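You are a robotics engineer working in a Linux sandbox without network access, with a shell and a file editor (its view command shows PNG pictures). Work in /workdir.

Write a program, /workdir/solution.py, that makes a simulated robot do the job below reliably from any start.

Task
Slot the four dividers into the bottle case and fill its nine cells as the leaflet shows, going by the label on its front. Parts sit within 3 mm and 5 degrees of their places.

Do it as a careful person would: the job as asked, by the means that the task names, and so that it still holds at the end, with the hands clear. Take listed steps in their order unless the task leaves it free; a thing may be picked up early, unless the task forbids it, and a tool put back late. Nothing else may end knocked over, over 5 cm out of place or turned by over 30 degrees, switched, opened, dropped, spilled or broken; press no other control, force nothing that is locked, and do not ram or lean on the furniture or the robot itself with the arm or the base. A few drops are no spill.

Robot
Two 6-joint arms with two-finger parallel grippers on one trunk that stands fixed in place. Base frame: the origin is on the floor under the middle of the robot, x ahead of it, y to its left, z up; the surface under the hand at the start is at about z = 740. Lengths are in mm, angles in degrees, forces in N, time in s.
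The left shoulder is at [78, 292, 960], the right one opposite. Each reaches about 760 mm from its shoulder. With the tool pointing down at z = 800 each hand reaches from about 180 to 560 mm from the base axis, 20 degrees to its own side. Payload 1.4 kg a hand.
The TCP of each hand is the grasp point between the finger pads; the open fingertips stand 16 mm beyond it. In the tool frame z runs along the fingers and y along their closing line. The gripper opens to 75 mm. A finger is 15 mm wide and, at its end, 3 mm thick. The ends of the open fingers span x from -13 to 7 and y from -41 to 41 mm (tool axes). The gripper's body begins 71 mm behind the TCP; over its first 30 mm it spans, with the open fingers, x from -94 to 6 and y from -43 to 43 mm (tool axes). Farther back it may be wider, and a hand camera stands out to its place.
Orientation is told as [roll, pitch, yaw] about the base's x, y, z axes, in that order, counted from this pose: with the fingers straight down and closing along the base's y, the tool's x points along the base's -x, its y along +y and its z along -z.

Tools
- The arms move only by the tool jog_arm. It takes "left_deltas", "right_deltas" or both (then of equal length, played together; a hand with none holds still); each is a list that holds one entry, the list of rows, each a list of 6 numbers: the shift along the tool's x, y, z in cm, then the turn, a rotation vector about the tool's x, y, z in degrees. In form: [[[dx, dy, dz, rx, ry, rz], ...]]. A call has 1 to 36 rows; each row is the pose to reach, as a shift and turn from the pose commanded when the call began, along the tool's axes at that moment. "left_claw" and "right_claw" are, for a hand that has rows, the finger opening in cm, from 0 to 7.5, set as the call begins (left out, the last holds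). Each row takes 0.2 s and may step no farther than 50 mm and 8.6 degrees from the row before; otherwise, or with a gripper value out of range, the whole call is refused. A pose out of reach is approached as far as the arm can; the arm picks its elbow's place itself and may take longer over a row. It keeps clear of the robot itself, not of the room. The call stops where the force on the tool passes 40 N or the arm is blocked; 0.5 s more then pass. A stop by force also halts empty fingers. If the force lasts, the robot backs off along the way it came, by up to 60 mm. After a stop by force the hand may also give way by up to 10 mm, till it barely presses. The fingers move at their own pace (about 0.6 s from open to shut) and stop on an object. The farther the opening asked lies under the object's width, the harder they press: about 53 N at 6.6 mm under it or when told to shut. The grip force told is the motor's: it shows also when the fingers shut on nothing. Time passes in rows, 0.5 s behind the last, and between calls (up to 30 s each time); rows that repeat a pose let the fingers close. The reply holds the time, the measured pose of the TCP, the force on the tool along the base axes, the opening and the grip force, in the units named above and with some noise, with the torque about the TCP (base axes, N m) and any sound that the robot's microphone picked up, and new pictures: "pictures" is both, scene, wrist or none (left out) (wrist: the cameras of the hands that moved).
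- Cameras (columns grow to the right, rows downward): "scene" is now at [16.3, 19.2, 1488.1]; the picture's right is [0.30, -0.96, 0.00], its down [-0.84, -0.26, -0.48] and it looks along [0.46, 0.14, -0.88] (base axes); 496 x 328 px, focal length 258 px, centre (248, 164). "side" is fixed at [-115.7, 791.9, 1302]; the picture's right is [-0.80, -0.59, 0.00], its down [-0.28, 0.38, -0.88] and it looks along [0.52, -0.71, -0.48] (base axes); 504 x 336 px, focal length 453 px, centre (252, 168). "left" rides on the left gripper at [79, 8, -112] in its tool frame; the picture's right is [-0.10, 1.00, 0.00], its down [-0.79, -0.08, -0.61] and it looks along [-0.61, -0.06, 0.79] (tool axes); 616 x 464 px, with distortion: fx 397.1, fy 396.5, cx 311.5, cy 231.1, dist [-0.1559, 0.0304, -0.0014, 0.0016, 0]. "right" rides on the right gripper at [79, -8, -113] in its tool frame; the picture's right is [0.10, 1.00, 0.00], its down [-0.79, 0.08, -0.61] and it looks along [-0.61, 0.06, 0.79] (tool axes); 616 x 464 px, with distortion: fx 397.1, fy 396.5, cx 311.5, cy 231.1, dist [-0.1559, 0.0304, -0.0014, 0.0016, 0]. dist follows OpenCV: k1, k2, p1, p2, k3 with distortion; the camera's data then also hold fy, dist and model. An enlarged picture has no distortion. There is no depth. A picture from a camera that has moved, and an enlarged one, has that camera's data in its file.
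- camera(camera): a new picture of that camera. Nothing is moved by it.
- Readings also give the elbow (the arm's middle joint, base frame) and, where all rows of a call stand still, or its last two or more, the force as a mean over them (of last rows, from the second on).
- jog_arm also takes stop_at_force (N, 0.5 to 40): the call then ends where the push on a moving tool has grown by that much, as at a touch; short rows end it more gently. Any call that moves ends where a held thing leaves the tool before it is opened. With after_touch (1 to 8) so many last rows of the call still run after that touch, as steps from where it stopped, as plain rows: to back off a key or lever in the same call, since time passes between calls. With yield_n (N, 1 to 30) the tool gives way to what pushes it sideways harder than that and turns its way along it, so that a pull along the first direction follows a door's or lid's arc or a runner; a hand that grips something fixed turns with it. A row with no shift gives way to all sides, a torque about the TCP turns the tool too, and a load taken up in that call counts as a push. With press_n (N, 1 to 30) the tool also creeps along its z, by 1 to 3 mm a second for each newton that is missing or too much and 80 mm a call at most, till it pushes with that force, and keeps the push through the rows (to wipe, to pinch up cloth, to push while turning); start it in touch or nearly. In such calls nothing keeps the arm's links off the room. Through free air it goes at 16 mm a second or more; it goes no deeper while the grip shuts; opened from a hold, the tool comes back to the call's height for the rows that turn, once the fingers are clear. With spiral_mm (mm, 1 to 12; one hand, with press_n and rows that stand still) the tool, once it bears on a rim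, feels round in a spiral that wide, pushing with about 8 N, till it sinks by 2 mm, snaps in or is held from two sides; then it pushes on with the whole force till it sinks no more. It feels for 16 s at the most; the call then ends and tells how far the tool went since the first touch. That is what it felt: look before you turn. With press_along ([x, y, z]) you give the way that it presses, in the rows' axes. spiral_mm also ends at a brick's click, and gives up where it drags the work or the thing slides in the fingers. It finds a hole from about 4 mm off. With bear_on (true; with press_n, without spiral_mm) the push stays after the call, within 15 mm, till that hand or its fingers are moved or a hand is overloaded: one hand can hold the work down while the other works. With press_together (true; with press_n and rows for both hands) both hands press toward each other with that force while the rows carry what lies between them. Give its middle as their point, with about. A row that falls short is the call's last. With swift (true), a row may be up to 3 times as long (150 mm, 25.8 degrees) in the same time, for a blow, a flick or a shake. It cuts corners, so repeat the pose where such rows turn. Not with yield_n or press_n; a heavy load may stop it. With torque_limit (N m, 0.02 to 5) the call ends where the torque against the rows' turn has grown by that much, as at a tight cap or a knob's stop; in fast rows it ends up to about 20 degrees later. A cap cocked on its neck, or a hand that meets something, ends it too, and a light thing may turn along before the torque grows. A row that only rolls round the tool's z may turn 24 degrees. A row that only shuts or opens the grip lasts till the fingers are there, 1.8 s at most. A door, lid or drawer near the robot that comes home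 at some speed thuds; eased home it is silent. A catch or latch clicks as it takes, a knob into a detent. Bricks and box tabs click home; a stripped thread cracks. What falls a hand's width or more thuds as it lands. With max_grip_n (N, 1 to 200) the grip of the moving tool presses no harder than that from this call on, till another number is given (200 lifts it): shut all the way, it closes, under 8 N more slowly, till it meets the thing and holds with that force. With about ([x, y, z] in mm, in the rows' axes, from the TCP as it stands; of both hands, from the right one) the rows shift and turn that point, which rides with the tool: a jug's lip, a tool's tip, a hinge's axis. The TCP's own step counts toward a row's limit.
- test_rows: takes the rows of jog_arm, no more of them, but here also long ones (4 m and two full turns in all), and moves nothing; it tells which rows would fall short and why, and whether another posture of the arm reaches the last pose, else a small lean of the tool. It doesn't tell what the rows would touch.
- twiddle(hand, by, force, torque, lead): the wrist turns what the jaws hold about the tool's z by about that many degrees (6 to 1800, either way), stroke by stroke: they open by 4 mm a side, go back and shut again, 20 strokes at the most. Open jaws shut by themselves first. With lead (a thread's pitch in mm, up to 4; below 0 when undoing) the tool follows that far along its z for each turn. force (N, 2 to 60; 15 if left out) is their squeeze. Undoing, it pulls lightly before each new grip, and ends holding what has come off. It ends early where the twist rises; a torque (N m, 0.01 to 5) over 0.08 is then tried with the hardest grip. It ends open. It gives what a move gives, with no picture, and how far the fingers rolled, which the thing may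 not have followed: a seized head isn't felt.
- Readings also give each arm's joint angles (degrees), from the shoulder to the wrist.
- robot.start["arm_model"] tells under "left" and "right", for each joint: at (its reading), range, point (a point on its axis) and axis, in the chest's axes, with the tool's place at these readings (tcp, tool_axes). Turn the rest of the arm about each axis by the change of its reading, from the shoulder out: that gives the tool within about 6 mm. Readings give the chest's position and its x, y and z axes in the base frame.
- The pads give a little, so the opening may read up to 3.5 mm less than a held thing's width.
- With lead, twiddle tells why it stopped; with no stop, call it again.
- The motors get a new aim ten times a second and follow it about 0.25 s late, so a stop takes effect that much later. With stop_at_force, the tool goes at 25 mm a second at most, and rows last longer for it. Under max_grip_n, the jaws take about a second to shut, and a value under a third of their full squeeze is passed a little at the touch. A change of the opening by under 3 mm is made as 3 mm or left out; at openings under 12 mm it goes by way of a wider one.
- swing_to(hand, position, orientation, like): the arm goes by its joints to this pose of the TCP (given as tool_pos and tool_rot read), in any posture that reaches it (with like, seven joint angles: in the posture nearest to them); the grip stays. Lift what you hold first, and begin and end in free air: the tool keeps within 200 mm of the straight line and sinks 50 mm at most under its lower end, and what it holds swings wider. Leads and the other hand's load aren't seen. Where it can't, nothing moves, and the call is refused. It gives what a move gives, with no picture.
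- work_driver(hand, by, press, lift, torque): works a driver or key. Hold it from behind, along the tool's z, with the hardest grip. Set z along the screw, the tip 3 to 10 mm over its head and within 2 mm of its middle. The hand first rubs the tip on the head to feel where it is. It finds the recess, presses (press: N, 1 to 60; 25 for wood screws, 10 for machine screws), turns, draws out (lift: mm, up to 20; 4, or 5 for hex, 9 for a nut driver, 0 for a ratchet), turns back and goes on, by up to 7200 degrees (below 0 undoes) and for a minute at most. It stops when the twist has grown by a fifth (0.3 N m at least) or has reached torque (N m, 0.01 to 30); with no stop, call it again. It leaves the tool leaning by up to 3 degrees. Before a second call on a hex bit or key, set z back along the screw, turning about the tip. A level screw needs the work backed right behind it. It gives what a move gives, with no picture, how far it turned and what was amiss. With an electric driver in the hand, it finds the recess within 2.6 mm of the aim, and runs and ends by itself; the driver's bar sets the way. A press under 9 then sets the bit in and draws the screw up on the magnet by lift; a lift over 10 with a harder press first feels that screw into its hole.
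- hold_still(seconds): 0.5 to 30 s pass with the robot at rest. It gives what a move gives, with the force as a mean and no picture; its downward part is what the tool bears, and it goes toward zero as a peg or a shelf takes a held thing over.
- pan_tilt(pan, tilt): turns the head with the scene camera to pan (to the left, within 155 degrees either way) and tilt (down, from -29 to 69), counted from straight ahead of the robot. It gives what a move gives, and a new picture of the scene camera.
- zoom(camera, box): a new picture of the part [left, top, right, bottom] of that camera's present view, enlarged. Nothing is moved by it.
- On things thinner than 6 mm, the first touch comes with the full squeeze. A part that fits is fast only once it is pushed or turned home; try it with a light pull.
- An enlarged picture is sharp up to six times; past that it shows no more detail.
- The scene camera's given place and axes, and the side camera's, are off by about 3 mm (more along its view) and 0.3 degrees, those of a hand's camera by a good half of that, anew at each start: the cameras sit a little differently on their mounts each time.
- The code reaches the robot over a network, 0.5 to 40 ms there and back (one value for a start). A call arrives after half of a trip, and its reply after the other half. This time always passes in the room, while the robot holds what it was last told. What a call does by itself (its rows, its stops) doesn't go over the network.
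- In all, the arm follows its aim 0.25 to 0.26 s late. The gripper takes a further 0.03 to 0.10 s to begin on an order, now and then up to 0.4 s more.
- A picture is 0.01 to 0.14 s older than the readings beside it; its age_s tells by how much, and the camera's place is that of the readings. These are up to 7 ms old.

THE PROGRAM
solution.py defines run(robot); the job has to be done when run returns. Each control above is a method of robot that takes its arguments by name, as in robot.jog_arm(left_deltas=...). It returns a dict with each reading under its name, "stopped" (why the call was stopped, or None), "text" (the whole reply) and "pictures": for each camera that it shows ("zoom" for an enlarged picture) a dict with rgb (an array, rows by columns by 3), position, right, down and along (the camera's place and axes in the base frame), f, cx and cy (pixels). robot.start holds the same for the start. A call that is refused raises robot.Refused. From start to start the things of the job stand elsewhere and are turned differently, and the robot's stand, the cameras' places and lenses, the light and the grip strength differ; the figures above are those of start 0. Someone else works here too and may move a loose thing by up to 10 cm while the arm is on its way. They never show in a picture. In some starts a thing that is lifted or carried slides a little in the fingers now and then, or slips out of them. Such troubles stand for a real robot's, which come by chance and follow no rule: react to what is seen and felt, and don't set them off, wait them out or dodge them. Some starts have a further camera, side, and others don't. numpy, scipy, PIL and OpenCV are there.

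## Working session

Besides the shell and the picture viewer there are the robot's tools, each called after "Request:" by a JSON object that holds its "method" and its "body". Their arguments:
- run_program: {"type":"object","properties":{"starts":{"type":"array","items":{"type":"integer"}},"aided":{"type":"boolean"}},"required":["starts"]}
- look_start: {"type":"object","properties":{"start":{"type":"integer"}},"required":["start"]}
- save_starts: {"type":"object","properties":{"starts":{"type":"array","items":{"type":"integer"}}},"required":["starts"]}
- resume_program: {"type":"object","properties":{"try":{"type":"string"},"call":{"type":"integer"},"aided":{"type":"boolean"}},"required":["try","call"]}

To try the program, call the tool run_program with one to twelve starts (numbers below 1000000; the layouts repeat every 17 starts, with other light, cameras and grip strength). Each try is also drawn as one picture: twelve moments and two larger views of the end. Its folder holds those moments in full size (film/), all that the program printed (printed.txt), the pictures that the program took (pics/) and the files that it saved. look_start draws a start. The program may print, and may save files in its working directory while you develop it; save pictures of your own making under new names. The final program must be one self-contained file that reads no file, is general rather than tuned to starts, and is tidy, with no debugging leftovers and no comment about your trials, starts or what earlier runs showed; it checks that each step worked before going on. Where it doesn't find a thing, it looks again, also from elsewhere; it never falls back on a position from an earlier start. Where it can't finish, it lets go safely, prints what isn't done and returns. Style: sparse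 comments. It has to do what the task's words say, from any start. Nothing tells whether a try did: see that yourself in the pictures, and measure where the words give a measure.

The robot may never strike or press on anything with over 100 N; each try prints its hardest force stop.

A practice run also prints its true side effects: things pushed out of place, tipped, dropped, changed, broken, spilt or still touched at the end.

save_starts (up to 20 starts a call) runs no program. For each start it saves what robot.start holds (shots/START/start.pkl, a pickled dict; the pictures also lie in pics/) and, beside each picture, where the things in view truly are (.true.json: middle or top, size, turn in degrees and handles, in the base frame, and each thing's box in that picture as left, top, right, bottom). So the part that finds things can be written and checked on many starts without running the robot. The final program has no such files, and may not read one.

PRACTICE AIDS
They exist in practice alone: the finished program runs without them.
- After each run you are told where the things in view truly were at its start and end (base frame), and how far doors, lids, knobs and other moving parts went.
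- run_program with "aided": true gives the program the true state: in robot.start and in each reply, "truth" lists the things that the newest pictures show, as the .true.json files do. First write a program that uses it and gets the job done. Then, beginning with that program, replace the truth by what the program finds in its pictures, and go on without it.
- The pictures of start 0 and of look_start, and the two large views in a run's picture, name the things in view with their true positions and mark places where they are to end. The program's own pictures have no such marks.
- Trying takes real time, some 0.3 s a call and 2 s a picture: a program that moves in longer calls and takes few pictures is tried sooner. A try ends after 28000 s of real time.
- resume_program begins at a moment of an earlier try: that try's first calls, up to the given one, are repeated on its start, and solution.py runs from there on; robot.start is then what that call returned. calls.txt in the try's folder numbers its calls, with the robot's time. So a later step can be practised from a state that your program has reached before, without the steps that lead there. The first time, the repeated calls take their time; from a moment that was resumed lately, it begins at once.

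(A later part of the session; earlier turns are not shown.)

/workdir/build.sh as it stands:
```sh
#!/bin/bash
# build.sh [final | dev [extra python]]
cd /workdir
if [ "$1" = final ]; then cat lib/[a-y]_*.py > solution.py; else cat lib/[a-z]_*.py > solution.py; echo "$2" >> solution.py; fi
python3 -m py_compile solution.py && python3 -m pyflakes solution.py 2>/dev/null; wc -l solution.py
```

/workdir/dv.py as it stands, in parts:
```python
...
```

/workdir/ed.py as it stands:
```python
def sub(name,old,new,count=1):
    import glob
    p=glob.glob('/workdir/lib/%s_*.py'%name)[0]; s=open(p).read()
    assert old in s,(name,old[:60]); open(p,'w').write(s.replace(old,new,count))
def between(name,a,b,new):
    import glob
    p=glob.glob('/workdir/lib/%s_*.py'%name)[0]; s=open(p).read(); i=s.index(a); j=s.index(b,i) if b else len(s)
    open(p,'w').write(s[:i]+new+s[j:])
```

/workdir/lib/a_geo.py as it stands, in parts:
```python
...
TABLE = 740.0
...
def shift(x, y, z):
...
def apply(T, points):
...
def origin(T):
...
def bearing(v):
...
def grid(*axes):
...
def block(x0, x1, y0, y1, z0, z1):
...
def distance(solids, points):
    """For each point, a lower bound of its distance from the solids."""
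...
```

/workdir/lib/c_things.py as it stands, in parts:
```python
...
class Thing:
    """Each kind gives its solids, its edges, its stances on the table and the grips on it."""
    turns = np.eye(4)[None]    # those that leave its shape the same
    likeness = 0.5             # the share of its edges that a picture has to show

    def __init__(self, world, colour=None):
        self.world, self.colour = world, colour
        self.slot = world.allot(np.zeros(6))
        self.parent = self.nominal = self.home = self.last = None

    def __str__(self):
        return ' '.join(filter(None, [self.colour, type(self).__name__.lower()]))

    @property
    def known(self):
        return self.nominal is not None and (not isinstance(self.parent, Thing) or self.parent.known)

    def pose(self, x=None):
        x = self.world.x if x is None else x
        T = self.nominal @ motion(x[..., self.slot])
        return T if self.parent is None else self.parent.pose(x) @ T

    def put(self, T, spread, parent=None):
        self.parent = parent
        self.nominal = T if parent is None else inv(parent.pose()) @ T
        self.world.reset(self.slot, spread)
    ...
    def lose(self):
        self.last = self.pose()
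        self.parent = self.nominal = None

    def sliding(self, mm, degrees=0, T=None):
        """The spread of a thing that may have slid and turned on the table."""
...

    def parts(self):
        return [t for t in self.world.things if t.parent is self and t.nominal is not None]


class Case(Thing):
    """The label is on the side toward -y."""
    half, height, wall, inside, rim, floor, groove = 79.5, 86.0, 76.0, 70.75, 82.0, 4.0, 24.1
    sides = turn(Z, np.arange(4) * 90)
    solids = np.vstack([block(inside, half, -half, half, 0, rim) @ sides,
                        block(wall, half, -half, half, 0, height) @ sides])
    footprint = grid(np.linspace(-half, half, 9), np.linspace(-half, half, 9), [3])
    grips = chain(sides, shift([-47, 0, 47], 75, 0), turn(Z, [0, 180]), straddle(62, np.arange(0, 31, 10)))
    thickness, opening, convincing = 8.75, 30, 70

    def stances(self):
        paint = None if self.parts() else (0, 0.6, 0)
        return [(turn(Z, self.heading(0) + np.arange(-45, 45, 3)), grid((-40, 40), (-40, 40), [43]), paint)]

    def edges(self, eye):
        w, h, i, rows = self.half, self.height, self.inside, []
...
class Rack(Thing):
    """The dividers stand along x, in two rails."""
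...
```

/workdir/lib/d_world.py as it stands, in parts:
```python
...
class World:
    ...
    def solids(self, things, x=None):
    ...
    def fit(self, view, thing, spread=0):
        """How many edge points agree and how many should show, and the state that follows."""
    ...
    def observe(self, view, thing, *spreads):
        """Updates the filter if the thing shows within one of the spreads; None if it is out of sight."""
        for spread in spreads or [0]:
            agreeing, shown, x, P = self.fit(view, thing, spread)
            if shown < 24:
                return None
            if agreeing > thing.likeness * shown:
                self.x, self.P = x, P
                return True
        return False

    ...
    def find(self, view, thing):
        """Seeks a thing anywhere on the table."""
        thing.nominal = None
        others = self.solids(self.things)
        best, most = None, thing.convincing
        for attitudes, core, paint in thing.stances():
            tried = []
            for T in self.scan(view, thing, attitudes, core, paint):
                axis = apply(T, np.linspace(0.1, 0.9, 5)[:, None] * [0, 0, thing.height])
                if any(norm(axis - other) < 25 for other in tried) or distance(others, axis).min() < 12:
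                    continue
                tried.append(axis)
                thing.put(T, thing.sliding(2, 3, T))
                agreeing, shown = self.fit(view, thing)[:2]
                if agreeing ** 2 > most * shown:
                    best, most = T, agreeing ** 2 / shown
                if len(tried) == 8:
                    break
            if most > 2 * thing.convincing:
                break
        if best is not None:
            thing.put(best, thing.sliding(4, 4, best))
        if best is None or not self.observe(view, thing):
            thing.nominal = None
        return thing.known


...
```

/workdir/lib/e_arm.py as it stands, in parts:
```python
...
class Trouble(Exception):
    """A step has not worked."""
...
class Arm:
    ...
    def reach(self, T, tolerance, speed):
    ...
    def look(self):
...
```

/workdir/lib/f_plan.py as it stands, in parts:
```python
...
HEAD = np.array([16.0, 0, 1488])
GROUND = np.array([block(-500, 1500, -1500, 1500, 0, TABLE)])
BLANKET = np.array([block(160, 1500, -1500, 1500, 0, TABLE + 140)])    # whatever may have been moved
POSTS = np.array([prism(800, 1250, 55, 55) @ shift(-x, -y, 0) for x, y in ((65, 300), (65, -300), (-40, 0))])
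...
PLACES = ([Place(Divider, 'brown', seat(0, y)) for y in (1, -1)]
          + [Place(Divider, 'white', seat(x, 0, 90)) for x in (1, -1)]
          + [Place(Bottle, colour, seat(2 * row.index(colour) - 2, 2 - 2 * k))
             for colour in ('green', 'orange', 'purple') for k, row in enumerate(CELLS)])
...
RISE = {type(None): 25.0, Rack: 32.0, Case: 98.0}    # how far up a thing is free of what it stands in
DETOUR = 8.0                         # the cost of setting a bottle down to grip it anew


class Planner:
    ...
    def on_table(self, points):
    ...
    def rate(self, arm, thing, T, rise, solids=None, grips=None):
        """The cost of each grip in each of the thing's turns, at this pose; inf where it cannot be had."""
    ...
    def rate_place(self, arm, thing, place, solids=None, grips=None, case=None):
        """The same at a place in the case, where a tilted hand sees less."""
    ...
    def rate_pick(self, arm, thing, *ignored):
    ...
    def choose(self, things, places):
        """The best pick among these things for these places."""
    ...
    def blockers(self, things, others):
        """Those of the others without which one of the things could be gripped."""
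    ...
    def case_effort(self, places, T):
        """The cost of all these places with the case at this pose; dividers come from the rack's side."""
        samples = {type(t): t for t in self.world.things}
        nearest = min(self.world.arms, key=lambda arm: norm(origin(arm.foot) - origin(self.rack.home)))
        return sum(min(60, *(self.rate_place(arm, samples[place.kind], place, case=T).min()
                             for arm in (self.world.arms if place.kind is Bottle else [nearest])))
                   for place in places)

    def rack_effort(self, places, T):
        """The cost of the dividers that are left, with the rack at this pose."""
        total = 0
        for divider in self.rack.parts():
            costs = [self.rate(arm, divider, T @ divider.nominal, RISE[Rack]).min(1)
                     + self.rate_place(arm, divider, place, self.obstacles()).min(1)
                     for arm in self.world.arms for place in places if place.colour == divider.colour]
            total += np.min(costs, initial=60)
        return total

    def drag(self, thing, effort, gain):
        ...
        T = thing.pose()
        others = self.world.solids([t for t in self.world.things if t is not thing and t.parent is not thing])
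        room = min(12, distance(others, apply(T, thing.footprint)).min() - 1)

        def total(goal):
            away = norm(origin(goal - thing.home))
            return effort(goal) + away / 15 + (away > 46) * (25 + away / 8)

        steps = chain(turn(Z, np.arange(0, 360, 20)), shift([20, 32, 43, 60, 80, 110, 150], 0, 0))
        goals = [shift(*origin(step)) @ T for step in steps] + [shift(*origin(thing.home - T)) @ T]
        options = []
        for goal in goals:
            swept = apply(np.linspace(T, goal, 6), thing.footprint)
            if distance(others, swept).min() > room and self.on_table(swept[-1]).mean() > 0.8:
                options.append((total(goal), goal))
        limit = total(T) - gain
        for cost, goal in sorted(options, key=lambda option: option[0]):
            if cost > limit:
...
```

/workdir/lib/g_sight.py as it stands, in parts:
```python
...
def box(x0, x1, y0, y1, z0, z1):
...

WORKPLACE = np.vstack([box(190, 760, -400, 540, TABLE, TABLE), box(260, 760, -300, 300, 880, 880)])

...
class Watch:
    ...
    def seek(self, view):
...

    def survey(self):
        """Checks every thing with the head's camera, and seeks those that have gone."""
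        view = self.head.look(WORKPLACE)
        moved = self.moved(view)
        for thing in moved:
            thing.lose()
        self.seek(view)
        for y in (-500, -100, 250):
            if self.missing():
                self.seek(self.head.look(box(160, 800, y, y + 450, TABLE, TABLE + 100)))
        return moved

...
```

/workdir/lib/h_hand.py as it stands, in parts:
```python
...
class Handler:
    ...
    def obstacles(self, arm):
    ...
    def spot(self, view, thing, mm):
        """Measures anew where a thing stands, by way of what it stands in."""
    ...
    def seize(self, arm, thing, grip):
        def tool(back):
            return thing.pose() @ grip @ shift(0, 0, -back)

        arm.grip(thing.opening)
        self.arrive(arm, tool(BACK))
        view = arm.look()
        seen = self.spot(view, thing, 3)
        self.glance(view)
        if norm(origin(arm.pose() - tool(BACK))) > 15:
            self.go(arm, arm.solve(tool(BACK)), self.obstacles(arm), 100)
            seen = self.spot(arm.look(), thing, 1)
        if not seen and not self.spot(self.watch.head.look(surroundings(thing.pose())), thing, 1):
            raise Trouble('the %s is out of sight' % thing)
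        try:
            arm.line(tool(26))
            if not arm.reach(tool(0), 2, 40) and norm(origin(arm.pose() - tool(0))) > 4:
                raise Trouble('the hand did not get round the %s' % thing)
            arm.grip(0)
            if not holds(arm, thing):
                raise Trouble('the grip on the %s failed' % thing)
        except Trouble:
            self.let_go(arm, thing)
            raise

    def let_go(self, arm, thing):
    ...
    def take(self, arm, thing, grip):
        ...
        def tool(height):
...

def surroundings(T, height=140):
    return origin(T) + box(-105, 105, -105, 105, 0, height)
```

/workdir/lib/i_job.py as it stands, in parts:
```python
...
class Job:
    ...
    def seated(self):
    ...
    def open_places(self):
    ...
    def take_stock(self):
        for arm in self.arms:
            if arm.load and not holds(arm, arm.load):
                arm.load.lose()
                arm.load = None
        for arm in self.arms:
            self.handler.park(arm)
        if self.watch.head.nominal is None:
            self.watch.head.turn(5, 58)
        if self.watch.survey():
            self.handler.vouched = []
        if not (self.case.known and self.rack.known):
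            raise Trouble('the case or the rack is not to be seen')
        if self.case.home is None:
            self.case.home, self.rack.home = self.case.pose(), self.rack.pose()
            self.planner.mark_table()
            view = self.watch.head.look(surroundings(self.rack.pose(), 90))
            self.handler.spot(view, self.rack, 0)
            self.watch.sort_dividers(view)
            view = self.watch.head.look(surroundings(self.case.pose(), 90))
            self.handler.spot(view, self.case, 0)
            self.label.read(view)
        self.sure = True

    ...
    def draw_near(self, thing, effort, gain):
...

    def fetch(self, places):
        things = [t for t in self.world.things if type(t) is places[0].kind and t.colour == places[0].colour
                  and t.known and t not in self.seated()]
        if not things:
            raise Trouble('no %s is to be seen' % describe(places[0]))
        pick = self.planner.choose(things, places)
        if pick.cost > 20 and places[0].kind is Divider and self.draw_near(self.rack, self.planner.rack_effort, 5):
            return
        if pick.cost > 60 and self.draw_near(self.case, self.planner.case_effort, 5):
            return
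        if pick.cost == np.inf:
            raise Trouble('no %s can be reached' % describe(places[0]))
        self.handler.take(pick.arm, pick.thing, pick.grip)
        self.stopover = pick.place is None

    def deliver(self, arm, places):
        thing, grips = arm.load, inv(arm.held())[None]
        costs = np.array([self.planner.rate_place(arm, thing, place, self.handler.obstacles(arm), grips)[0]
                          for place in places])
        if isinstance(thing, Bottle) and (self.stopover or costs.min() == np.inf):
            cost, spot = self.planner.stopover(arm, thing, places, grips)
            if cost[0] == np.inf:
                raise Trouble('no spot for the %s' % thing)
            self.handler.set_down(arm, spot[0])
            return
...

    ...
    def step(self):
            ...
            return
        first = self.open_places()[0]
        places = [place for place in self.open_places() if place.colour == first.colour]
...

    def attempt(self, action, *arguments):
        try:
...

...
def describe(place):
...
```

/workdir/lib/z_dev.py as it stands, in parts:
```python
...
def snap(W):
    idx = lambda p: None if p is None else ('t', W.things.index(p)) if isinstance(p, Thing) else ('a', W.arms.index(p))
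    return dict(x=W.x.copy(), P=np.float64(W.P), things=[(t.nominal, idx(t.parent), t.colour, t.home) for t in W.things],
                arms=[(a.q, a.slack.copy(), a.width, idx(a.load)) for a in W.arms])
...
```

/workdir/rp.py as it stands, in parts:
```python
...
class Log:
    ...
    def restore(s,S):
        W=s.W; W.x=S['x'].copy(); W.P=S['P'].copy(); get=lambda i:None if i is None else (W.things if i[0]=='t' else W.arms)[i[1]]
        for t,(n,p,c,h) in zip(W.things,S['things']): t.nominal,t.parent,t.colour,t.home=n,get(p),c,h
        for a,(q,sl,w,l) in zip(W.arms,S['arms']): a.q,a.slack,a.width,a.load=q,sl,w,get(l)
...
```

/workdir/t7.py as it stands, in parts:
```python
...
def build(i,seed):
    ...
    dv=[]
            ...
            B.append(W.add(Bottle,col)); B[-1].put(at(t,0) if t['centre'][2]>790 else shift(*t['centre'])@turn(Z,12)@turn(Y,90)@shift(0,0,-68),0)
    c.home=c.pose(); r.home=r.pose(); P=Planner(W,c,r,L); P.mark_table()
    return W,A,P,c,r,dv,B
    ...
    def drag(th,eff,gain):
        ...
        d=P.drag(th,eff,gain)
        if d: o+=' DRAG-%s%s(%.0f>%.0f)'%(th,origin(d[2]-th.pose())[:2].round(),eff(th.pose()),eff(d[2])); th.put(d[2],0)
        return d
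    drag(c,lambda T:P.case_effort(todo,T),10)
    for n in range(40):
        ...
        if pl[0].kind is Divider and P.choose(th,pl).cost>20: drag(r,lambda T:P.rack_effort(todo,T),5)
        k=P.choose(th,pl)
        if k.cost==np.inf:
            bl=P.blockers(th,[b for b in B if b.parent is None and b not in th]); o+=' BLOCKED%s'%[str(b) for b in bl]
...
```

```bash
cd /workdir && export OMP_NUM_THREADS=1 && python3 - <<'EOF'
from ed import *
sub('h','''            if not arm.reach(tool(0), 2, 40) and norm(origin(arm.pose() - tool(0))) > 4:''','''            if not arm.reach(tool(0), thing.aim, 40) and norm(origin(arm.pose() - tool(0))) > 5:''')
sub('c','''    likeness = 0.5             # the share of its edges that a picture has to show
''','''    aim = 3.0                  # how near the hand has to come to a grip
''')
sub('d','thing.likeness * shown','0.5 * shown')
sub('c','''    def parts(self):''','''    @property
    def hull(self):
        return self.solids

    def parts(self):''')
sub('c','''    footprint = grid(np.linspace(-half, half, 9), np.linspace(-half, half, 9), [3])
''','''    hull = np.array([block(-half, half, -half, half, 0, height)])
    footprint = grid(np.linspace(-half, half, 9), np.linspace(-half, half, 9), [3])
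''')
sub('d','''        others = self.solids(self.things)
        best, most''','''        others = np.vstack([GROUND + [0, 0, 0, 50]] + [t.hull @ inv(t.pose()) for t in self.things if t.known])
        best, most''')
sub('f','''GROUND = np.array([block(-500, 1500, -1500, 1500, 0, TABLE)])
''','')
sub('d','''PLATE = ''','''GROUND = np.array([block(-500, 1500, -1500, 1500, 0, TABLE)])
PLATE = ''')
sub('d','[GROUND + [0, 0, 0, 50]]','[PLATE]')
sub('g','''    def survey(self):
        """Checks every thing with the head's camera, and seeks those that have gone."""
        view = self.head.look(WORKPLACE)
        moved = self.moved(view)
        for thing in moved:
            thing.lose()
        self.seek(view)
''','''    def seek_inside(self, thing, holder, seats):
        """Seeks a thing that may have fallen into one of these seats."""
        seats = [T for T in seats if all(norm(origin(T - part.nominal)) > 10 for part in holder.parts())]
        if thing.nominal is not None or not holder.known or not seats:
            return
        view = self.head.look(surroundings(holder.pose()))
        self.world.observe(view, holder, holder.sliding(2, 1))
        shares = []
        for T in seats:
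            thing.put(holder.pose() @ T, 3 * thing.play, holder)
            agreeing, shown = self.world.fit(view, thing)[:2]
            shares.append(agreeing / max(shown, 30))
        thing.put(holder.pose() @ seats[np.argmax(shares)], 3 * thing.play, holder)
        if max(shares) < 0.6 or not self.world.observe(view, thing):
            thing.lose()

    def survey(self):
        """Checks every thing with the head's camera, and seeks those that have gone."""
        view = self.head.look(WORKPLACE)
        moved = self.moved(view)
        for thing in moved:
            thing.lose()
        self.seek(view)
        for divider in self.dividers:
            self.seek_inside(divider, self.rack, Rack.slots)
        for thing in self.dividers + self.bottles:
            if thing.last is not None:
                self.seek_inside(thing, self.case, [place.pose for place in PLACES if place.kind is type(thing)])
''')
sub('h','''

def surroundings(T, height=140):
    return origin(T) + box(-105, 105, -105, 105, 0, height)
''','')
sub('g','''WORKPLACE = ''','''def surroundings(T, height=140):
    return origin(T) + box(-105, 105, -105, 105, 0, height)


WORKPLACE = ''')
sub('c','''        self.last = self.pose()
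''','''        if self.known:
            self.last = self.pose()
''')
EOF
sed -i 's/^        if k.cost==np.inf:$/        if k.cost>60 and drag(c,lambda T:P.case_effort(todo,T),5): continue\n        if k.cost==np.inf:/; s/drag(c,lambda T:P.case_effort(todo,T),10)/drag(c,lambda T:P.case_effort(todo,T),12)/' t7.py; python3 t7.py 2:0 2:1 3:0 5:0 6:0 7:0 7:1 7:2 8:0 8:1 10:0 10:1 11:0 13:0 14:0 15:0 16:0 | cut -c1-330
```

```text
2:0 j4 +0 -0: DRAG-case[-40.  15.](51>33) bL0(5) bL0(5) wL5(8) wL15(10) gL20(7) gL20(8) gR25> gL10(4) oL10(6) oL25(10) oR10> oL10(6) pL30(15) pL35(19) pR80> pL15(7) 8s DONE
2:1 j4 -5 +1: DRAG-case[-40.  15.](59>37) bL0(5) bL10(6) wL5(8) wL25(12) gL20(7) gL20(8) gR25> gL15(5) oL10(6) oL25(10) oR10> oL10(6) pL30(16) pL35(19) pR80> pL15(7) 7s DONE
3:0 j4 +0 -0: bL0(4) bL0(4) wL5(7) wL5(7) gL15(5) gR20(7) gR20(9) oL5(4) oR15(7) oR15(8) pR10(6) pL25(12) pR25(15) 4s DONE
5:0 j4 +0 -0: bL0(4) bL5(5) wL5(8) wL5(9) gR15(5) gR15(6) gR15(7) oR10(3) oR20(9) oR20(9) pR15(7) pR15(7) pR25(14) 4s DONE
6:0 j4 +0 -0: DRAG-case[-43.   0.](82>51) bL10(5) bL15(6) wL5(9) wL15(10) gL15(5) gR25(9) gR25(10) oL20(7) oR15(8) oR20(9) pR15(7) pR30(15) pR30(16) 4s DONE
7:0 j4 +0 -0: DRAG-case[-43.   0.](145>58) bL10(5) bL10(6) wL5(11) BLOCKED[] 3s FAIL
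7:1 j4 -5 +1: DRAG-case[-103.   38.](216>33) bL5(5) bL5(5) DRAG-rack[-80.   0.](120>19) wL5(9) wL5(10) gL25(10) gL35(17) gR20> gL10(4) oL20(7) oR15> oL10(6) oR25> oL15(7) pL10(6) pR10> pL15(7) pR45> pL15(7) 10s DONE
7:2 j4 -9 -2: DRAG-case[-141.   51.](240>34) bL5(5) bL5(6) DRAG-rack[-110.    0.](120>19) wL5(9) wL5(10) gL30(13) gR20> gL15(4) gR45> gL15(6) oL25(10) oR15> oL15(6) oR25> oL15(7) pL15(7) pR15> pL15(7) pR45> pL15(7) 10s DONE
8:0 j4 +0 -0: DRAG-case[-103.   38.](171>31) bL0(5) bL0(5) wL5(8) wL10(8) gL30(12) gR60> gL10(4) gR40> gL20(8) oL15(5) oR15> oL10(6) oR45> oL10(6) pR35(18) pR15> pL10(6) pR35> pL15(7) 10s DONE
8:1 j4 -5 +1: DRAG-case[-141.   51.](241>29) bL0(5) bL5(5) wL5(8) wL15(9) gR30(12) gR30> gL20(7) gR40> gL20(7) oL15(5) oR15> oL10(6) oR45> oL10(7) pR30(14) pR15> pL10(7) pR35> pL15(7) 9s DONE
10:0 j4 +0 -0: bL10(4) bL10(5) wL10(9) wL20(10) gL15(7) gL35(17) gR40> gL15(5) oL10(4) oR15> oL20(9) oR50> oL20(9) pL25(12) pR20> pL10(7) pR50> pL25(13) 10s DONE
10:1 j4 -5 +1: DRAG-case[-40.  15.](52>34) bL10(4) bL10(5) wL15(9) wL25(11) gL15(6) gR30(14) gR55> gL15(5) oL10(4) oR15> oL15(7) oR50> oL15(7) pL25(12) pR20> pL10(7) pR45> pL20(9) 10s DONE
11:0 j4 +0 -0: bL0(4) bL0(5) wL5(7) wL5(8) gR10(4) gR20(7) gR35(17) oL20(7) oR15(7) oR25(12) pR15(7) pR20(9) pR30(15) 3s DONE
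13:0 j4 +0 -0: bL0(4) bL0(5) wL5(8) wL15(12) gL10(4) gL10(4) gL35(17) oL10(4) oL35(18) oR30> oL5(5) pL20(8) pL20(9) pL20(9) 7s DONE
14:0 j4 +0 -0: DRAG-case[-40.  15.](104>34) bL5(5) bL5(5) wL5(9) wL5(9) gR15(5) gR20(7) gL30(13) oR15(6) oL10(7) oR30(13) pR10(6) pR20(9) pR30(14) 4s DONE
15:0 j4 +0 -0: DRAG-case[-40.  15.](51>34) bL5(4) bL10(5) wL5(8) wL10(10) gR15(5) gR15(5) gR35(19) oR10(4) oR20(9) oR25(12) pR10(6) pR15(7) pR30(15) 3s DONE
16:0 j4 +0 -0: bL0(5) bL0(5) wL5(8) wL25(13) gL10(3) gL15(5) gR25> gL10(4) oL10(4) oL30(15) oR35> oL10(5) pL15(7) pL20(10) pL35(18) 8s DONE
```

```bash
cd /workdir && export OMP_NUM_THREADS=1 && cat > t12.py <<'EOF'
from t7 import *
for i in (7,8,9,10):
    W,A,P,c,r,dv,B=build(i,0); print(i,'case',origin(c.pose()),round(bearing(c.pose()[:3,0])),'rack',origin(r.pose()),round(bearing(r.pose()[:3,0])),[origin(d.pose())[:2].round().tolist() for d in dv],P.bounds)
W,A,P,c,r,dv,B=build(7,0)
c.put(shift(-43,0,0)@c.pose(),0)
for d,p in zip(dv[:3],PLACES): d.put(c.pose()@p.pose,0,c)
todo=PLACES[3:]
T=r.pose(); others=W.solids([t for t in W.things if t is not r and t.parent is not r])
print('effort',P.rack_effort(todo,T),distance(others,apply(T,r.footprint)).min())
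for dx,dy in ((-20,0),(-43,0),(-40,15),(-60,0),(-56,20),(-80,0),(-75,27),(-110,0)):
    g=shift(dx,dy,0)@T; sw=apply(np.linspace(T,g,6),r.footprint)
    print(dx,dy,P.rack_effort(todo,g),distance(others,sw).min(),P.on_table(sw[-1]).mean(),P.rate(A[0],r,T,0,P.obstacles(r)).min(),P.rate(A[0],r,g,0,P.obstacles(r,*r.parts())).min())
print(P.rate_place(A[0],dv[3],todo[0],P.obstacles()).min(1),P.rate_pick(A[0],dv[3]).min(1))
EOF
python3 t12.py; python3 - <<'EOF'
import pickle,cv2,numpy as np
D=pickle.load(open('/workdir/survey.pkl','rb'))
cv2.imwrite('/workdir/pics/a.png',np.hstack([cv2.resize(D[i]['views'][1]['rgb'][:,:,::-1],None,fx=1.3,fy=1.3) for i in (7,2)]))
EOF
```

```text
7 case [543. 167. 740.] -8 rack [521. 419. 740.] -75 [[449.0, 400.0], [497.0, 413.0], [545.0, 425.0], [593.0, 438.0]] (array([ 299., -293.]), array([653.  , 517.03]))
8 case [548. 119. 740.] 59 rack [484. 385. 740.] -119 [[418.0, 421.0], [462.0, 397.0], [506.0, 373.0], [550.0, 349.0]] (array([ 345., -337.]), array([703.  , 497.65]))
9 case [514. 153. 740.] 90 rack [551. 369. 740.] -107 [[479.0, 391.0], [527.0, 376.0], [575.0, 362.0], [623.0, 347.0]] (array([ 277., -297.]), array([664.78, 469.5 ]))
10 case [488. 154. 740.] -66 rack [529. 428. 740.] -126 [[468.0, 472.0], [509.0, 443.0], [549.0, 413.0], [590.0, 384.0]] (array([ 325., -273.]), array([712.  , 545.52]))
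effort 60.0 66.81287
-20 0 60.0 64.02939 1.0 3.344829054090752 3.300564336387377
-43 0 12.736103899220401 60.82843 1.0 3.344829054090752 3.255368176019307
-40 15 60.0 66.81287 0.9696969696969697 3.344829054090752 3.2603119399602964
-60 0 9.99838378759625 58.462463 1.0 3.344829054090752 3.227982959197661
-56 20 10.697330540461092 66.81287 0.9494949494949495 3.344829054090752 3.23374951461919
-80 0 9.510435164956366 57.905792 1.0 3.344829054090752 3.200514732622778
-75 27 9.719565526332262 66.81287 0.9191919191919192 3.344829054090752 3.2073665198082906
-110 0 9.210057277500882 58.276825 1.0 3.344829054090752 3.1664011691534184
[ 7.18  6.32  6.54  7.03  7.79  8.8  10.96   inf   inf] [inf inf inf inf inf inf inf inf inf]
```

View /workdir/pics/a.png

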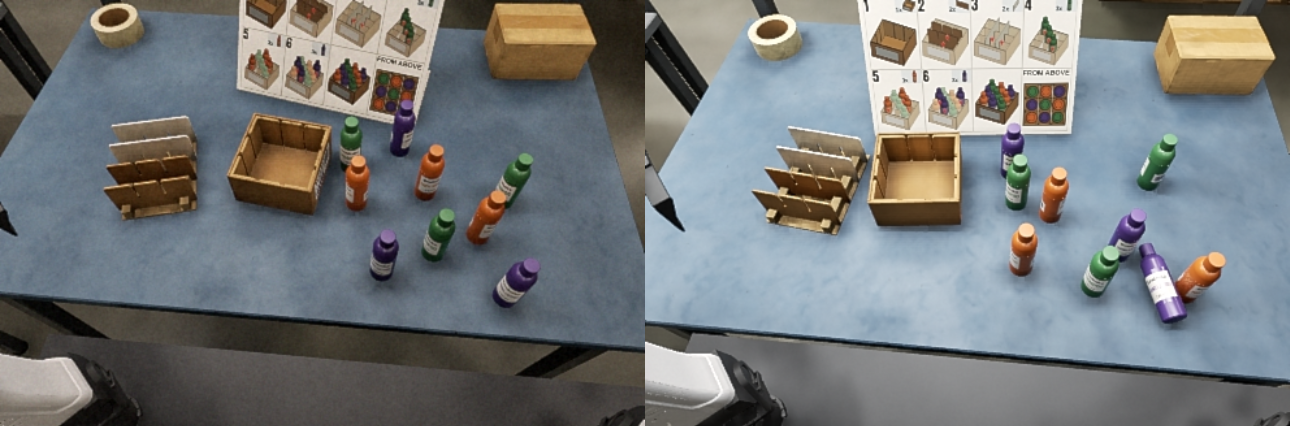

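```bash
cd /workdir && export OMP_NUM_THREADS=1 && cat > t12.py <<'EOF'
from t7 import *
W,A,P,c,r,dv,B=build(7,0)
c.put(shift(-43,0,0)@c.pose(),0)
for p in PLACES[:4]: print(P.rate_place(A[0],dv[3],p).min(1),P.rate_place(A[0],dv[3],p,P.obstacles()).min(1))
for d,p in zip(dv[:3],PLACES[:2]+PLACES[3:4]): d.put(c.pose()@p.pose,0,c)
todo=PLACES[2:3]+PLACES[4:]
T=r.pose()
for dx,dy in ((-20,0),(-43,0),(-40,15),(-60,0),(-56,20),(-80,0),(-75,27),(-110,0)):
    g=shift(dx,dy,0)@T
    print(dx,dy,P.rack_effort(todo,g),P.case_effort(todo,shift(dx,dy,0)@c.pose()),P.rate(A[0],dv[3],g@dv[3].nominal,32).min(1))
print(P.case_effort(todo,c.pose()))
EOF
python3 t12.py
```

```text
[ inf 2.54 2.11 2.18 2.62 3.38 4.43 5.78 7.4 ] [ inf 2.71 2.27 2.36 2.86 3.71 4.88 6.23 7.86]
[ inf 2.99 2.25 2.26 2.68 3.43 4.49 5.84 7.47] [ inf 3.16 2.42 2.45 2.93 3.77 4.94 6.29 7.92]
[  inf   inf   inf   inf   inf   inf 10.17 11.22 13.33] [  inf   inf   inf   inf   inf   inf 10.62 11.67 14.24]
[ 2.83  2.87  2.99  3.37  4.08  5.09  6.42  8.06 10.01] [ 2.99  3.04  3.16  3.56  4.32  5.42  6.87  8.51 11.88]
-20 0 60.0 36.021799248602726 [inf inf inf inf inf inf inf inf inf]
-43 0 60.0 27.643560345337608 [5.85 6.42  inf  inf  inf  inf  inf  inf  inf]
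-40 15 60.0 27.203902829524875 [inf inf inf inf inf inf inf inf inf]
-60 0 20.014587720187617 23.883496160572847 [3.64 3.68 3.8  4.01 4.31 4.7  5.31  inf  inf]
-56 20 20.960974775801063 23.5883107814366 [4.2  4.38 4.38 4.53 4.79 5.19 6.25  inf  inf]
-80 0 19.176980433269687 21.564175540213064 [3.13 3.19 3.31 3.5  3.76 4.08 4.47 4.94 5.56]
-75 27 19.238534981319408 21.183575105715818 [3.4  3.4  3.48 3.63 3.86 4.16 4.53 4.98 5.53]
-110 0 18.825285083229183 18.845368017274776 [2.83 2.89 3.01 3.2  3.44 3.75 4.12 4.55 5.04]
50.43262599895443
```

```bash
cd /workdir && export OMP_NUM_THREADS=1 && python3 - <<'EOF'
from ed import *
sub('c','''        self.parent = self.nominal = self.home = self.last = None
''','''        self.parent = self.nominal = self.last = None
        self.dragged = np.zeros(3)
''')
sub('f','origin(self.rack.home)','origin(self.rack.pose())')
sub('f','return sum(min(60, *(','return sum(min(HOPELESS, *(')
sub('f','initial=60)','initial=HOPELESS)')
sub('f','''DETOUR = 8.0                         # the cost of setting a bottle down to grip it anew
''','''DETOUR = 8.0                         # the cost of setting a bottle down to grip it anew
HOPELESS = 120.0                     # and that of what is out of reach
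''')
sub('f','''            away = norm(origin(goal - thing.home))
            return effort(goal) + away / 15 + (away > 46) * (25 + away / 8)
''','''            away = norm(origin(goal - T) + thing.dragged)
            return effort(goal) + away / 15 + (away > 45) * (12 + away / 10)
''')
sub('f','[20, 32, 43, 60, 80, 110, 150]','[20, 30, 40, 60, 80, 110, 150]')
sub('f','[shift(*origin(thing.home - T)) @ T]','[shift(*-thing.dragged) @ T]')
sub('h','''            self.let_go(arm, thing)
        self.spot(arm.look(), thing, 1)
''','''            thing.dragged += origin(T - start)
            self.let_go(arm, thing)
        self.spot(arm.look(), thing, 1)
''')
sub('i','''        if self.case.home is None:
            self.case.home, self.rack.home = self.case.pose(), self.rack.pose()
''','''        if self.planner.bounds is None:
''')
sub('i','''        self.case.home, self.rack.home = self.case.pose(), self.rack.pose()
''','')
between('i','''    def fetch(''','''        thing, grips = arm.load''','''    def places_for(self, colour):
        return [place for place in self.open_places() if place.colour == colour]

    def fetch(self, place):
        """Takes up the next thing, or first makes it easier to reach."""
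        spare = [t for t in self.world.things if t.known and t.colour and t not in self.seated()]
        things = [t for t in spare if t.colour == place.colour]
        if not things:
            raise Trouble('no %s is to be seen' % describe(place))
        if not self.rack.parts() and self.draw_near(self.rack, lambda places, T: 0, 1):
            return
        pick = self.planner.choose(things, self.places_for(place.colour))
        if pick.cost > 20 and place.kind is Divider and self.draw_near(self.rack, self.planner.rack_effort, 5):
            return
        if pick.cost > 40 and self.draw_near(self.case, self.planner.case_effort, 10):
            return
        self.stopover = pick.place is None
        if pick.cost == np.inf:
            for other in self.planner.blockers(things, [t for t in spare if isinstance(t, Bottle)]):
                pick = min(pick, self.planner.choose([other], self.places_for(other.colour)), key=lambda p: p.cost)
        if pick.cost == np.inf:
            raise Trouble('no %s can be reached' % describe(place))
        self.handler.take(pick.arm, pick.thing, pick.grip)

    def deliver(self, arm):
        places = self.places_for(arm.load.colour)
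''')
between('i','''        first = self.open_places()[0]''','''    def attempt''','''        for arm in self.arms:
            if arm.load:
                return self.deliver(arm)
        return self.fetch(self.open_places()[0])

''')
sub('z',"t.colour, t.home)","t.colour, t.dragged.copy())")
EOF
sed -i 's/t.nominal,t.parent,t.colour,t.home=n,get(p),c,h/t.nominal,t.parent,t.colour=n,get(p),c/' rp.py
sed -i 's/c.home=c.pose(); r.home=r.pose(); //; s/th.put(d\[2\],0)/th.dragged+=origin(d[2]-th.pose()); th.put(d[2],0)/; s/if k.cost>60 and drag(c,lambda T:P.case_effort(todo,T),5): continue/if k.cost>40 and drag(c,lambda T:P.case_effort(todo,T),10): continue/' t7.py
sed -i 's/^        k=P.choose(th,pl)/        if not r.parts(): drag(r,lambda T:0,1)\n        k=P.choose(th,pl)/' t7.py
python3 t7.py 7:0 7:1 7:2 7:3 7:4 8:0 8:2 9:0 9:2 10:2 1:2 2:2 16:2 13:2 | cut -c1-330
```

```text
7:0 j4 +0 -0: DRAG-case[-103.   38.](205>29) bL0(5) bL5(5) wL5(10) DRAG-rack[-60.   0.](120>10) wL5(10) DRAG-rack[60.  0.](0>0) gL25(9) gL30(14) gR20> gL10(4) oL20(7) oR20> oL10(5) oR25> oL15(7) pL10(6) pR10> pL10(6) pR45> pL15(7) 11s DONE
7:1 j4 -5 +1: DRAG-case[-103.   38.](336>33) bL5(5) bL5(5) DRAG-rack[-80.   0.](240>19) wL5(9) wL5(10) DRAG-rack[80.  0.](0>0) gL25(10) gL35(17) gR20> gL10(4) oL20(7) oR15> oL10(6) oR25> oL15(7) pL10(6) pR10> pL15(7) pR45> pL15(7) 10s DONE
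7:2 j4 -9 -2: DRAG-case[-141.   51.](360>34) bL5(5) bL5(6) DRAG-rack[-110.    0.](240>19) wL5(9) wL5(10) DRAG-rack[110.   0.](0>0) gL30(13) gR20> gL15(4) gR45> gL15(6) oL25(10) oR15> oL15(6) oR25> oL15(7) pL15(7) pR10> pL15(6) pR45> pL15(7) 11s DONE
7:3 j4 -2 +12: DRAG-case[-103.   38.](325>30) bL5(5) bL5(5) wL5(11) DRAG-rack[-60.   0.](120>10) wL5(10) DRAG-rack[60.  0.](0>0) gL25(10) gL35(16) gR20> gL10(4) oL20(7) oR15> oL10(6) oR20> oL15(7) pL10(6) pR10> pL10(6) pR40> pL15(7) 10s DONE
7:4 j4 +2 +1: DRAG-case[-38.  14.](189>47) bL10(5) bL10(5) wL5(10) DRAG-rack[-38. -14.](120>12) wL10(12) DRAG-rack[38. 14.](0>0) gL20(8) gL30(13) gR25> gL25(9) oL15(6) oR20> oL15(7) oL40(23) pL10(6) pR15> pL15(7) pR45> pL20(10) 11s DONE
8:0 j4 +0 -0: DRAG-case[-103.   38.](231>31) bL0(5) bL0(5) wL5(8) wL10(8) gL30(12) gR60> gL10(4) gR40> gL20(8) oL15(5) oR15> oL10(6) oR45> oL10(6) pR35(18) pR15> pL10(6) pR35> pL15(7) 12s DONE
8:2 j4 -9 -2: DRAG-case[-141.   51.](394>38) bL5(5) bL10(6) wL10(8) wL20(10) gR30(12) gR40(22) gR40> gL25(9) oL20(6) oR15> oL15(7) oR45> oL15(7) pR30(14) pR15> pL15(7) pR35> pL20(8) 9s DONE
9:0 j4 +0 -0: DRAG-case[-38.  14.](67>41) bL0(5) bL10(6) wL15(10) DRAG-rack[-40.   0.](120>11) wL20(11) DRAG-rack[40.  0.](0>0) gL10(4) gL15(6) gR35> gL20(7) oL10(6) oR15> oL10(6) oR25> oL25(9) pL25(11) pR5> pL15(7) pR35> pL20(9) 14s DONE
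9:2 j4 -9 -2: DRAG-case[-103.   38.](202>34) bL5(5) bL10(7) wL30(14) DRAG-rack[-60.   0.](120>11) wL25(11) DRAG-rack[60.  0.](0>0) gL10(4) gL15(5) gR35> gL15(5) oL15(6) oR15> oL10(6) oR25> oL15(6) pL25(11) pL35(19) pR35(20) 9s DONE
10:2 j4 -9 -2: DRAG-case[-38.  14.](61>43) bL10(5) bL15(6) wL20(10) wL30(13) gL15(6) gL35(17) gR50> gL15(5) oL15(4) oR15> oL20(8) oR50> oL20(8) pL25(12) pR20> pL15(7) pR50> pL25(11) 11s DONE
1:2 j4 -9 -2: DRAG-case[-38.  14.](82>52) bL10(6) bL20(8) wL10(9) DRAG-rack[-40.   0.](120>9) wL10(9) DRAG-rack[40.  0.](0>0) gL25(9) gL30(13) gR55> gL20(8) oL15(5) oR25> oL20(9) oR35> oL25(11) pR15> pL15(7) pR25> pL15(7) pR40> pL25(13) 9s DONE
2:2 j4 -9 -2: DRAG-case[-40.   0.](76>47) bL10(5) bL20(8) wL10(9) DRAG-rack[-40.   0.](120>9) wL15(9) DRAG-rack[40.  0.](0>0) gL20(7) gL20(8) gR25> gL20(6) oL15(7) oL25(10) oR10> oL15(7) pL35(18) pL35(19) pR80> pL20(8) 8s DONE
16:2 j4 -9 -2: bL0(5) bL5(7) wL15(10) DRAG-rack[-40.   0.](120>10) wL20(10) DRAG-rack[40.  0.](0>0) gL10(4) gL15(5) gR25> gL20(6) oL15(5) oL30(15) oR30> oL15(6) pL15(7) pL20(9) pL35(19) 8s DONE
13:2 j4 -9 -2: bL5(4) bL5(5) wL15(10) DRAG-rack[-38. -14.](120>12) wL20(12) DRAG-rack[38. 14.](0>0) gL10(4) gL15(4) gL35(17) oL15(4) oL30(15) oR30> oL10(6) pL15(7) pL15(8) pL20(9) 7s DONE
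```

```bash
cd /workdir && ./build.sh dev
```

```text
1786 solution.py
```

Request:
{"method": "run_program", "body": {"starts": [36,41,42], "aided": true}}

```text
start 36: the program ran to its end; ended at 775 s after 462 calls; force stops 0; side effects: none; picture: runs/014_start36/film.png
truly, at the start (base frame, mm): bottle case middle [502.0, 181.0, 783.0], turned 96.0 degrees; divider middle [416.0, 390.0, 785.0], turned -96.0 degrees; divider middle [466.0, 384.0, 785.0], turned -96.0 degrees; divider middle [515.0, 378.0, 785.0], turned -96.0 degrees; divider middle [565.0, 373.0, 785.0], turned -96.0 degrees; body wash bottle middle [358.0, -24.0, 808.0], turned -178.0 degrees; shampoo bottle middle [330.0, -151.0, 808.0], turned -138.0 degrees; hand lotion bottle middle [342.0, -262.0, 760.0], turned -75.0 degrees; shampoo bottle middle [492.0, -8.0, 808.0], turned -144.0 degrees; hand lotion bottle middle [401.0, -199.0, 808.0], turned -78.0 degrees; body wash bottle middle [334.0, -308.0, 808.0], turned -59.0 degrees; hand lotion bottle middle [563.0, 7.0, 808.0], turned -75.0 degrees; body wash bottle middle [470.0, -74.0, 808.0], turned -1.0 degrees; shampoo bottle middle [561.0, -268.0, 808.0], turned 126.0 degrees; divider holder middle [491.0, 381.0, 754.0], turned -96.0 degrees
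truly, at the end (base frame, mm): bottle case middle [497.0, 184.0, 783.0], turned 96.0 degrees; divider middle [473.0, 182.0, 783.0], turned 96.0 degrees; divider middle [520.0, 187.0, 783.0], turned 96.0 degrees; divider middle [494.0, 208.0, 783.0], turned -174.0 degrees; divider middle [499.0, 161.0, 783.0], turned -174.0 degrees; body wash bottle middle [449.0, 180.0, 812.0], turned -122.0 degrees; shampoo bottle middle [453.0, 132.0, 812.0], turned -101.0 degrees; hand lotion bottle middle [545.0, 191.0, 812.0], turned -39.0 degrees; shampoo bottle middle [539.0, 238.0, 812.0], turned -122.0 degrees; hand lotion bottle middle [500.0, 137.0, 812.0], turned -11.0 degrees; body wash bottle middle [493.0, 232.0, 812.0], turned 44.0 degrees; hand lotion bottle middle [442.0, 228.0, 812.0], turned -38.0 degrees; body wash bottle middle [550.0, 143.0, 812.0], turned 15.0 degrees; shampoo bottle middle [498.0, 185.0, 812.0], turned -158.0 degrees; divider holder middle [491.0, 381.0, 754.0], turned -96.0 degrees
 462  774.8 END done filled 13 calls 462 pics 130 real 1019 cpu 48

start 41: the program ran to its end; ended at 934 s after 549 calls; force stops 0; side effects: none; picture: runs/014_start41/film.png
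truly, at the start (base frame, mm): bottle case middle [543.0, 167.0, 783.0], turned -8.0 degrees; divider middle [448.0, 400.0, 785.0], turned -75.0 degrees; divider middle [496.0, 413.0, 785.0], turned -75.0 degrees; divider middle [545.0, 425.0, 785.0], turned -75.0 degrees; divider middle [593.0, 438.0, 785.0], turned -75.0 degrees; body wash bottle middle [491.0, 17.0, 808.0], turned -179.0 degrees; shampoo bottle middle [396.0, -131.0, 808.0], turned -161.0 degrees; hand lotion bottle middle [321.0, -254.0, 808.0], turned -140.0 degrees; shampoo bottle middle [580.0, 36.0, 808.0], turned -101.0 degrees; hand lotion bottle middle [350.0, -38.0, 808.0], turned -122.0 degrees; body wash bottle middle [439.0, -216.0, 808.0], turned -45.0 degrees; hand lotion bottle middle [631.0, -65.0, 808.0], turned -25.0 degrees; body wash bottle middle [527.0, -117.0, 808.0], turned -81.0 degrees; shampoo bottle middle [522.0, -271.0, 808.0], turned -161.0 degrees; divider holder middle [521.0, 419.0, 754.0], turned -75.0 degrees
truly, at the end (base frame, mm): bottle case middle [436.0, 204.0, 783.0], turned -9.0 degrees; divider middle [440.0, 227.0, 783.0], turned -9.0 degrees; divider middle [432.0, 180.0, 783.0], turned -9.0 degrees; divider middle [412.0, 207.0, 783.0], turned 81.0 degrees; divider middle [459.0, 200.0, 783.0], turned 81.0 degrees; body wash bottle middle [381.0, 164.0, 812.0], turned -138.0 degrees; shampoo bottle middle [394.0, 259.0, 812.0], turned -120.0 degrees; hand lotion bottle middle [428.0, 156.0, 812.0], turned -58.0 degrees; shampoo bottle middle [477.0, 149.0, 812.0], turned -89.0 degrees; hand lotion bottle middle [387.0, 211.0, 812.0], turned -81.0 degrees; body wash bottle middle [442.0, 252.0, 812.0], turned 77.0 degrees; hand lotion bottle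 middle [492.0, 244.0, 812.0], turned 47.0 degrees; body wash bottle middle [484.0, 196.0, 812.0], turned -9.0 degrees; shampoo bottle middle [437.0, 203.0, 812.0], turned -90.0 degrees; divider holder middle [524.0, 417.0, 754.0], turned -78.0 degrees
 549  934.3 END done filled 13 calls 549 pics 148 real 1183 cpu 58

start 42: the program ran to its end; ended at 896 s after 524 calls; force stops 0; side effects: none; picture: runs/014_start42/film.png
truly, at the start (base frame, mm): bottle case middle [548.0, 119.0, 783.0], turned 59.0 degrees; divider middle [418.0, 421.0, 785.0], turned -119.0 degrees; divider middle [462.0, 397.0, 785.0], turned -119.0 degrees; divider middle [506.0, 373.0, 785.0], turned -119.0 degrees; divider middle [549.0, 350.0, 785.0], turned -119.0 degrees; body wash bottle middle [367.0, -20.0, 808.0], turned -170.0 degrees; shampoo bottle middle [430.0, -137.0, 808.0], turned -134.0 degrees; hand lotion bottle middle [376.0, -293.0, 808.0], turned -144.0 degrees; shampoo bottle middle [509.0, -117.0, 808.0], turned -116.0 degrees; hand lotion bottle middle [481.0, -230.0, 808.0], turned -96.0 degrees; body wash bottle middle [469.0, -297.0, 808.0], turned -16.0 degrees; hand lotion bottle middle [598.0, -116.0, 808.0], turned -51.0 degrees; body wash bottle middle [681.0, -217.0, 808.0], turned -20.0 degrees; shampoo bottle middle [649.0, -315.0, 808.0], turned 10.0 degrees; divider holder middle [484.0, 385.0, 754.0], turned -119.0 degrees
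truly, at the end (base frame, mm): bottle case middle [444.0, 155.0, 783.0], turned 58.0 degrees; divider middle [423.0, 168.0, 783.0], turned -122.0 degrees; divider middle [465.0, 142.0, 783.0], turned -122.0 degrees; divider middle [432.0, 135.0, 783.0], turned 148.0 degrees; divider middle [457.0, 175.0, 783.0], turned 148.0 degrees; body wash bottle middle [459.0, 90.0, 812.0], turned -162.0 degrees; shampoo bottle middle [379.0, 141.0, 812.0], turned -96.0 degrees; hand lotion bottle middle [420.0, 114.0, 812.0], turned -96.0 degrees; shampoo bottle middle [512.0, 171.0, 812.0], turned -88.0 degrees; hand lotion bottle middle [429.0, 221.0, 812.0], turned -46.0 degrees; body wash bottle middle [405.0, 180.0, 812.0], turned 43.0 degrees; hand lotion bottle middle [485.0, 131.0, 812.0], turned -13.0 degrees; body wash bottle middle [468.0, 197.0, 812.0], turned 18.0 degrees; shampoo bottle middle [446.0, 154.0, 812.0], turned 58.0 degrees; divider holder middle [484.0, 385.0, 754.0], turned -119.0 degrees
 524  896.0 END done filled 13 calls 524 pics 143 real 1131 cpu 52
```

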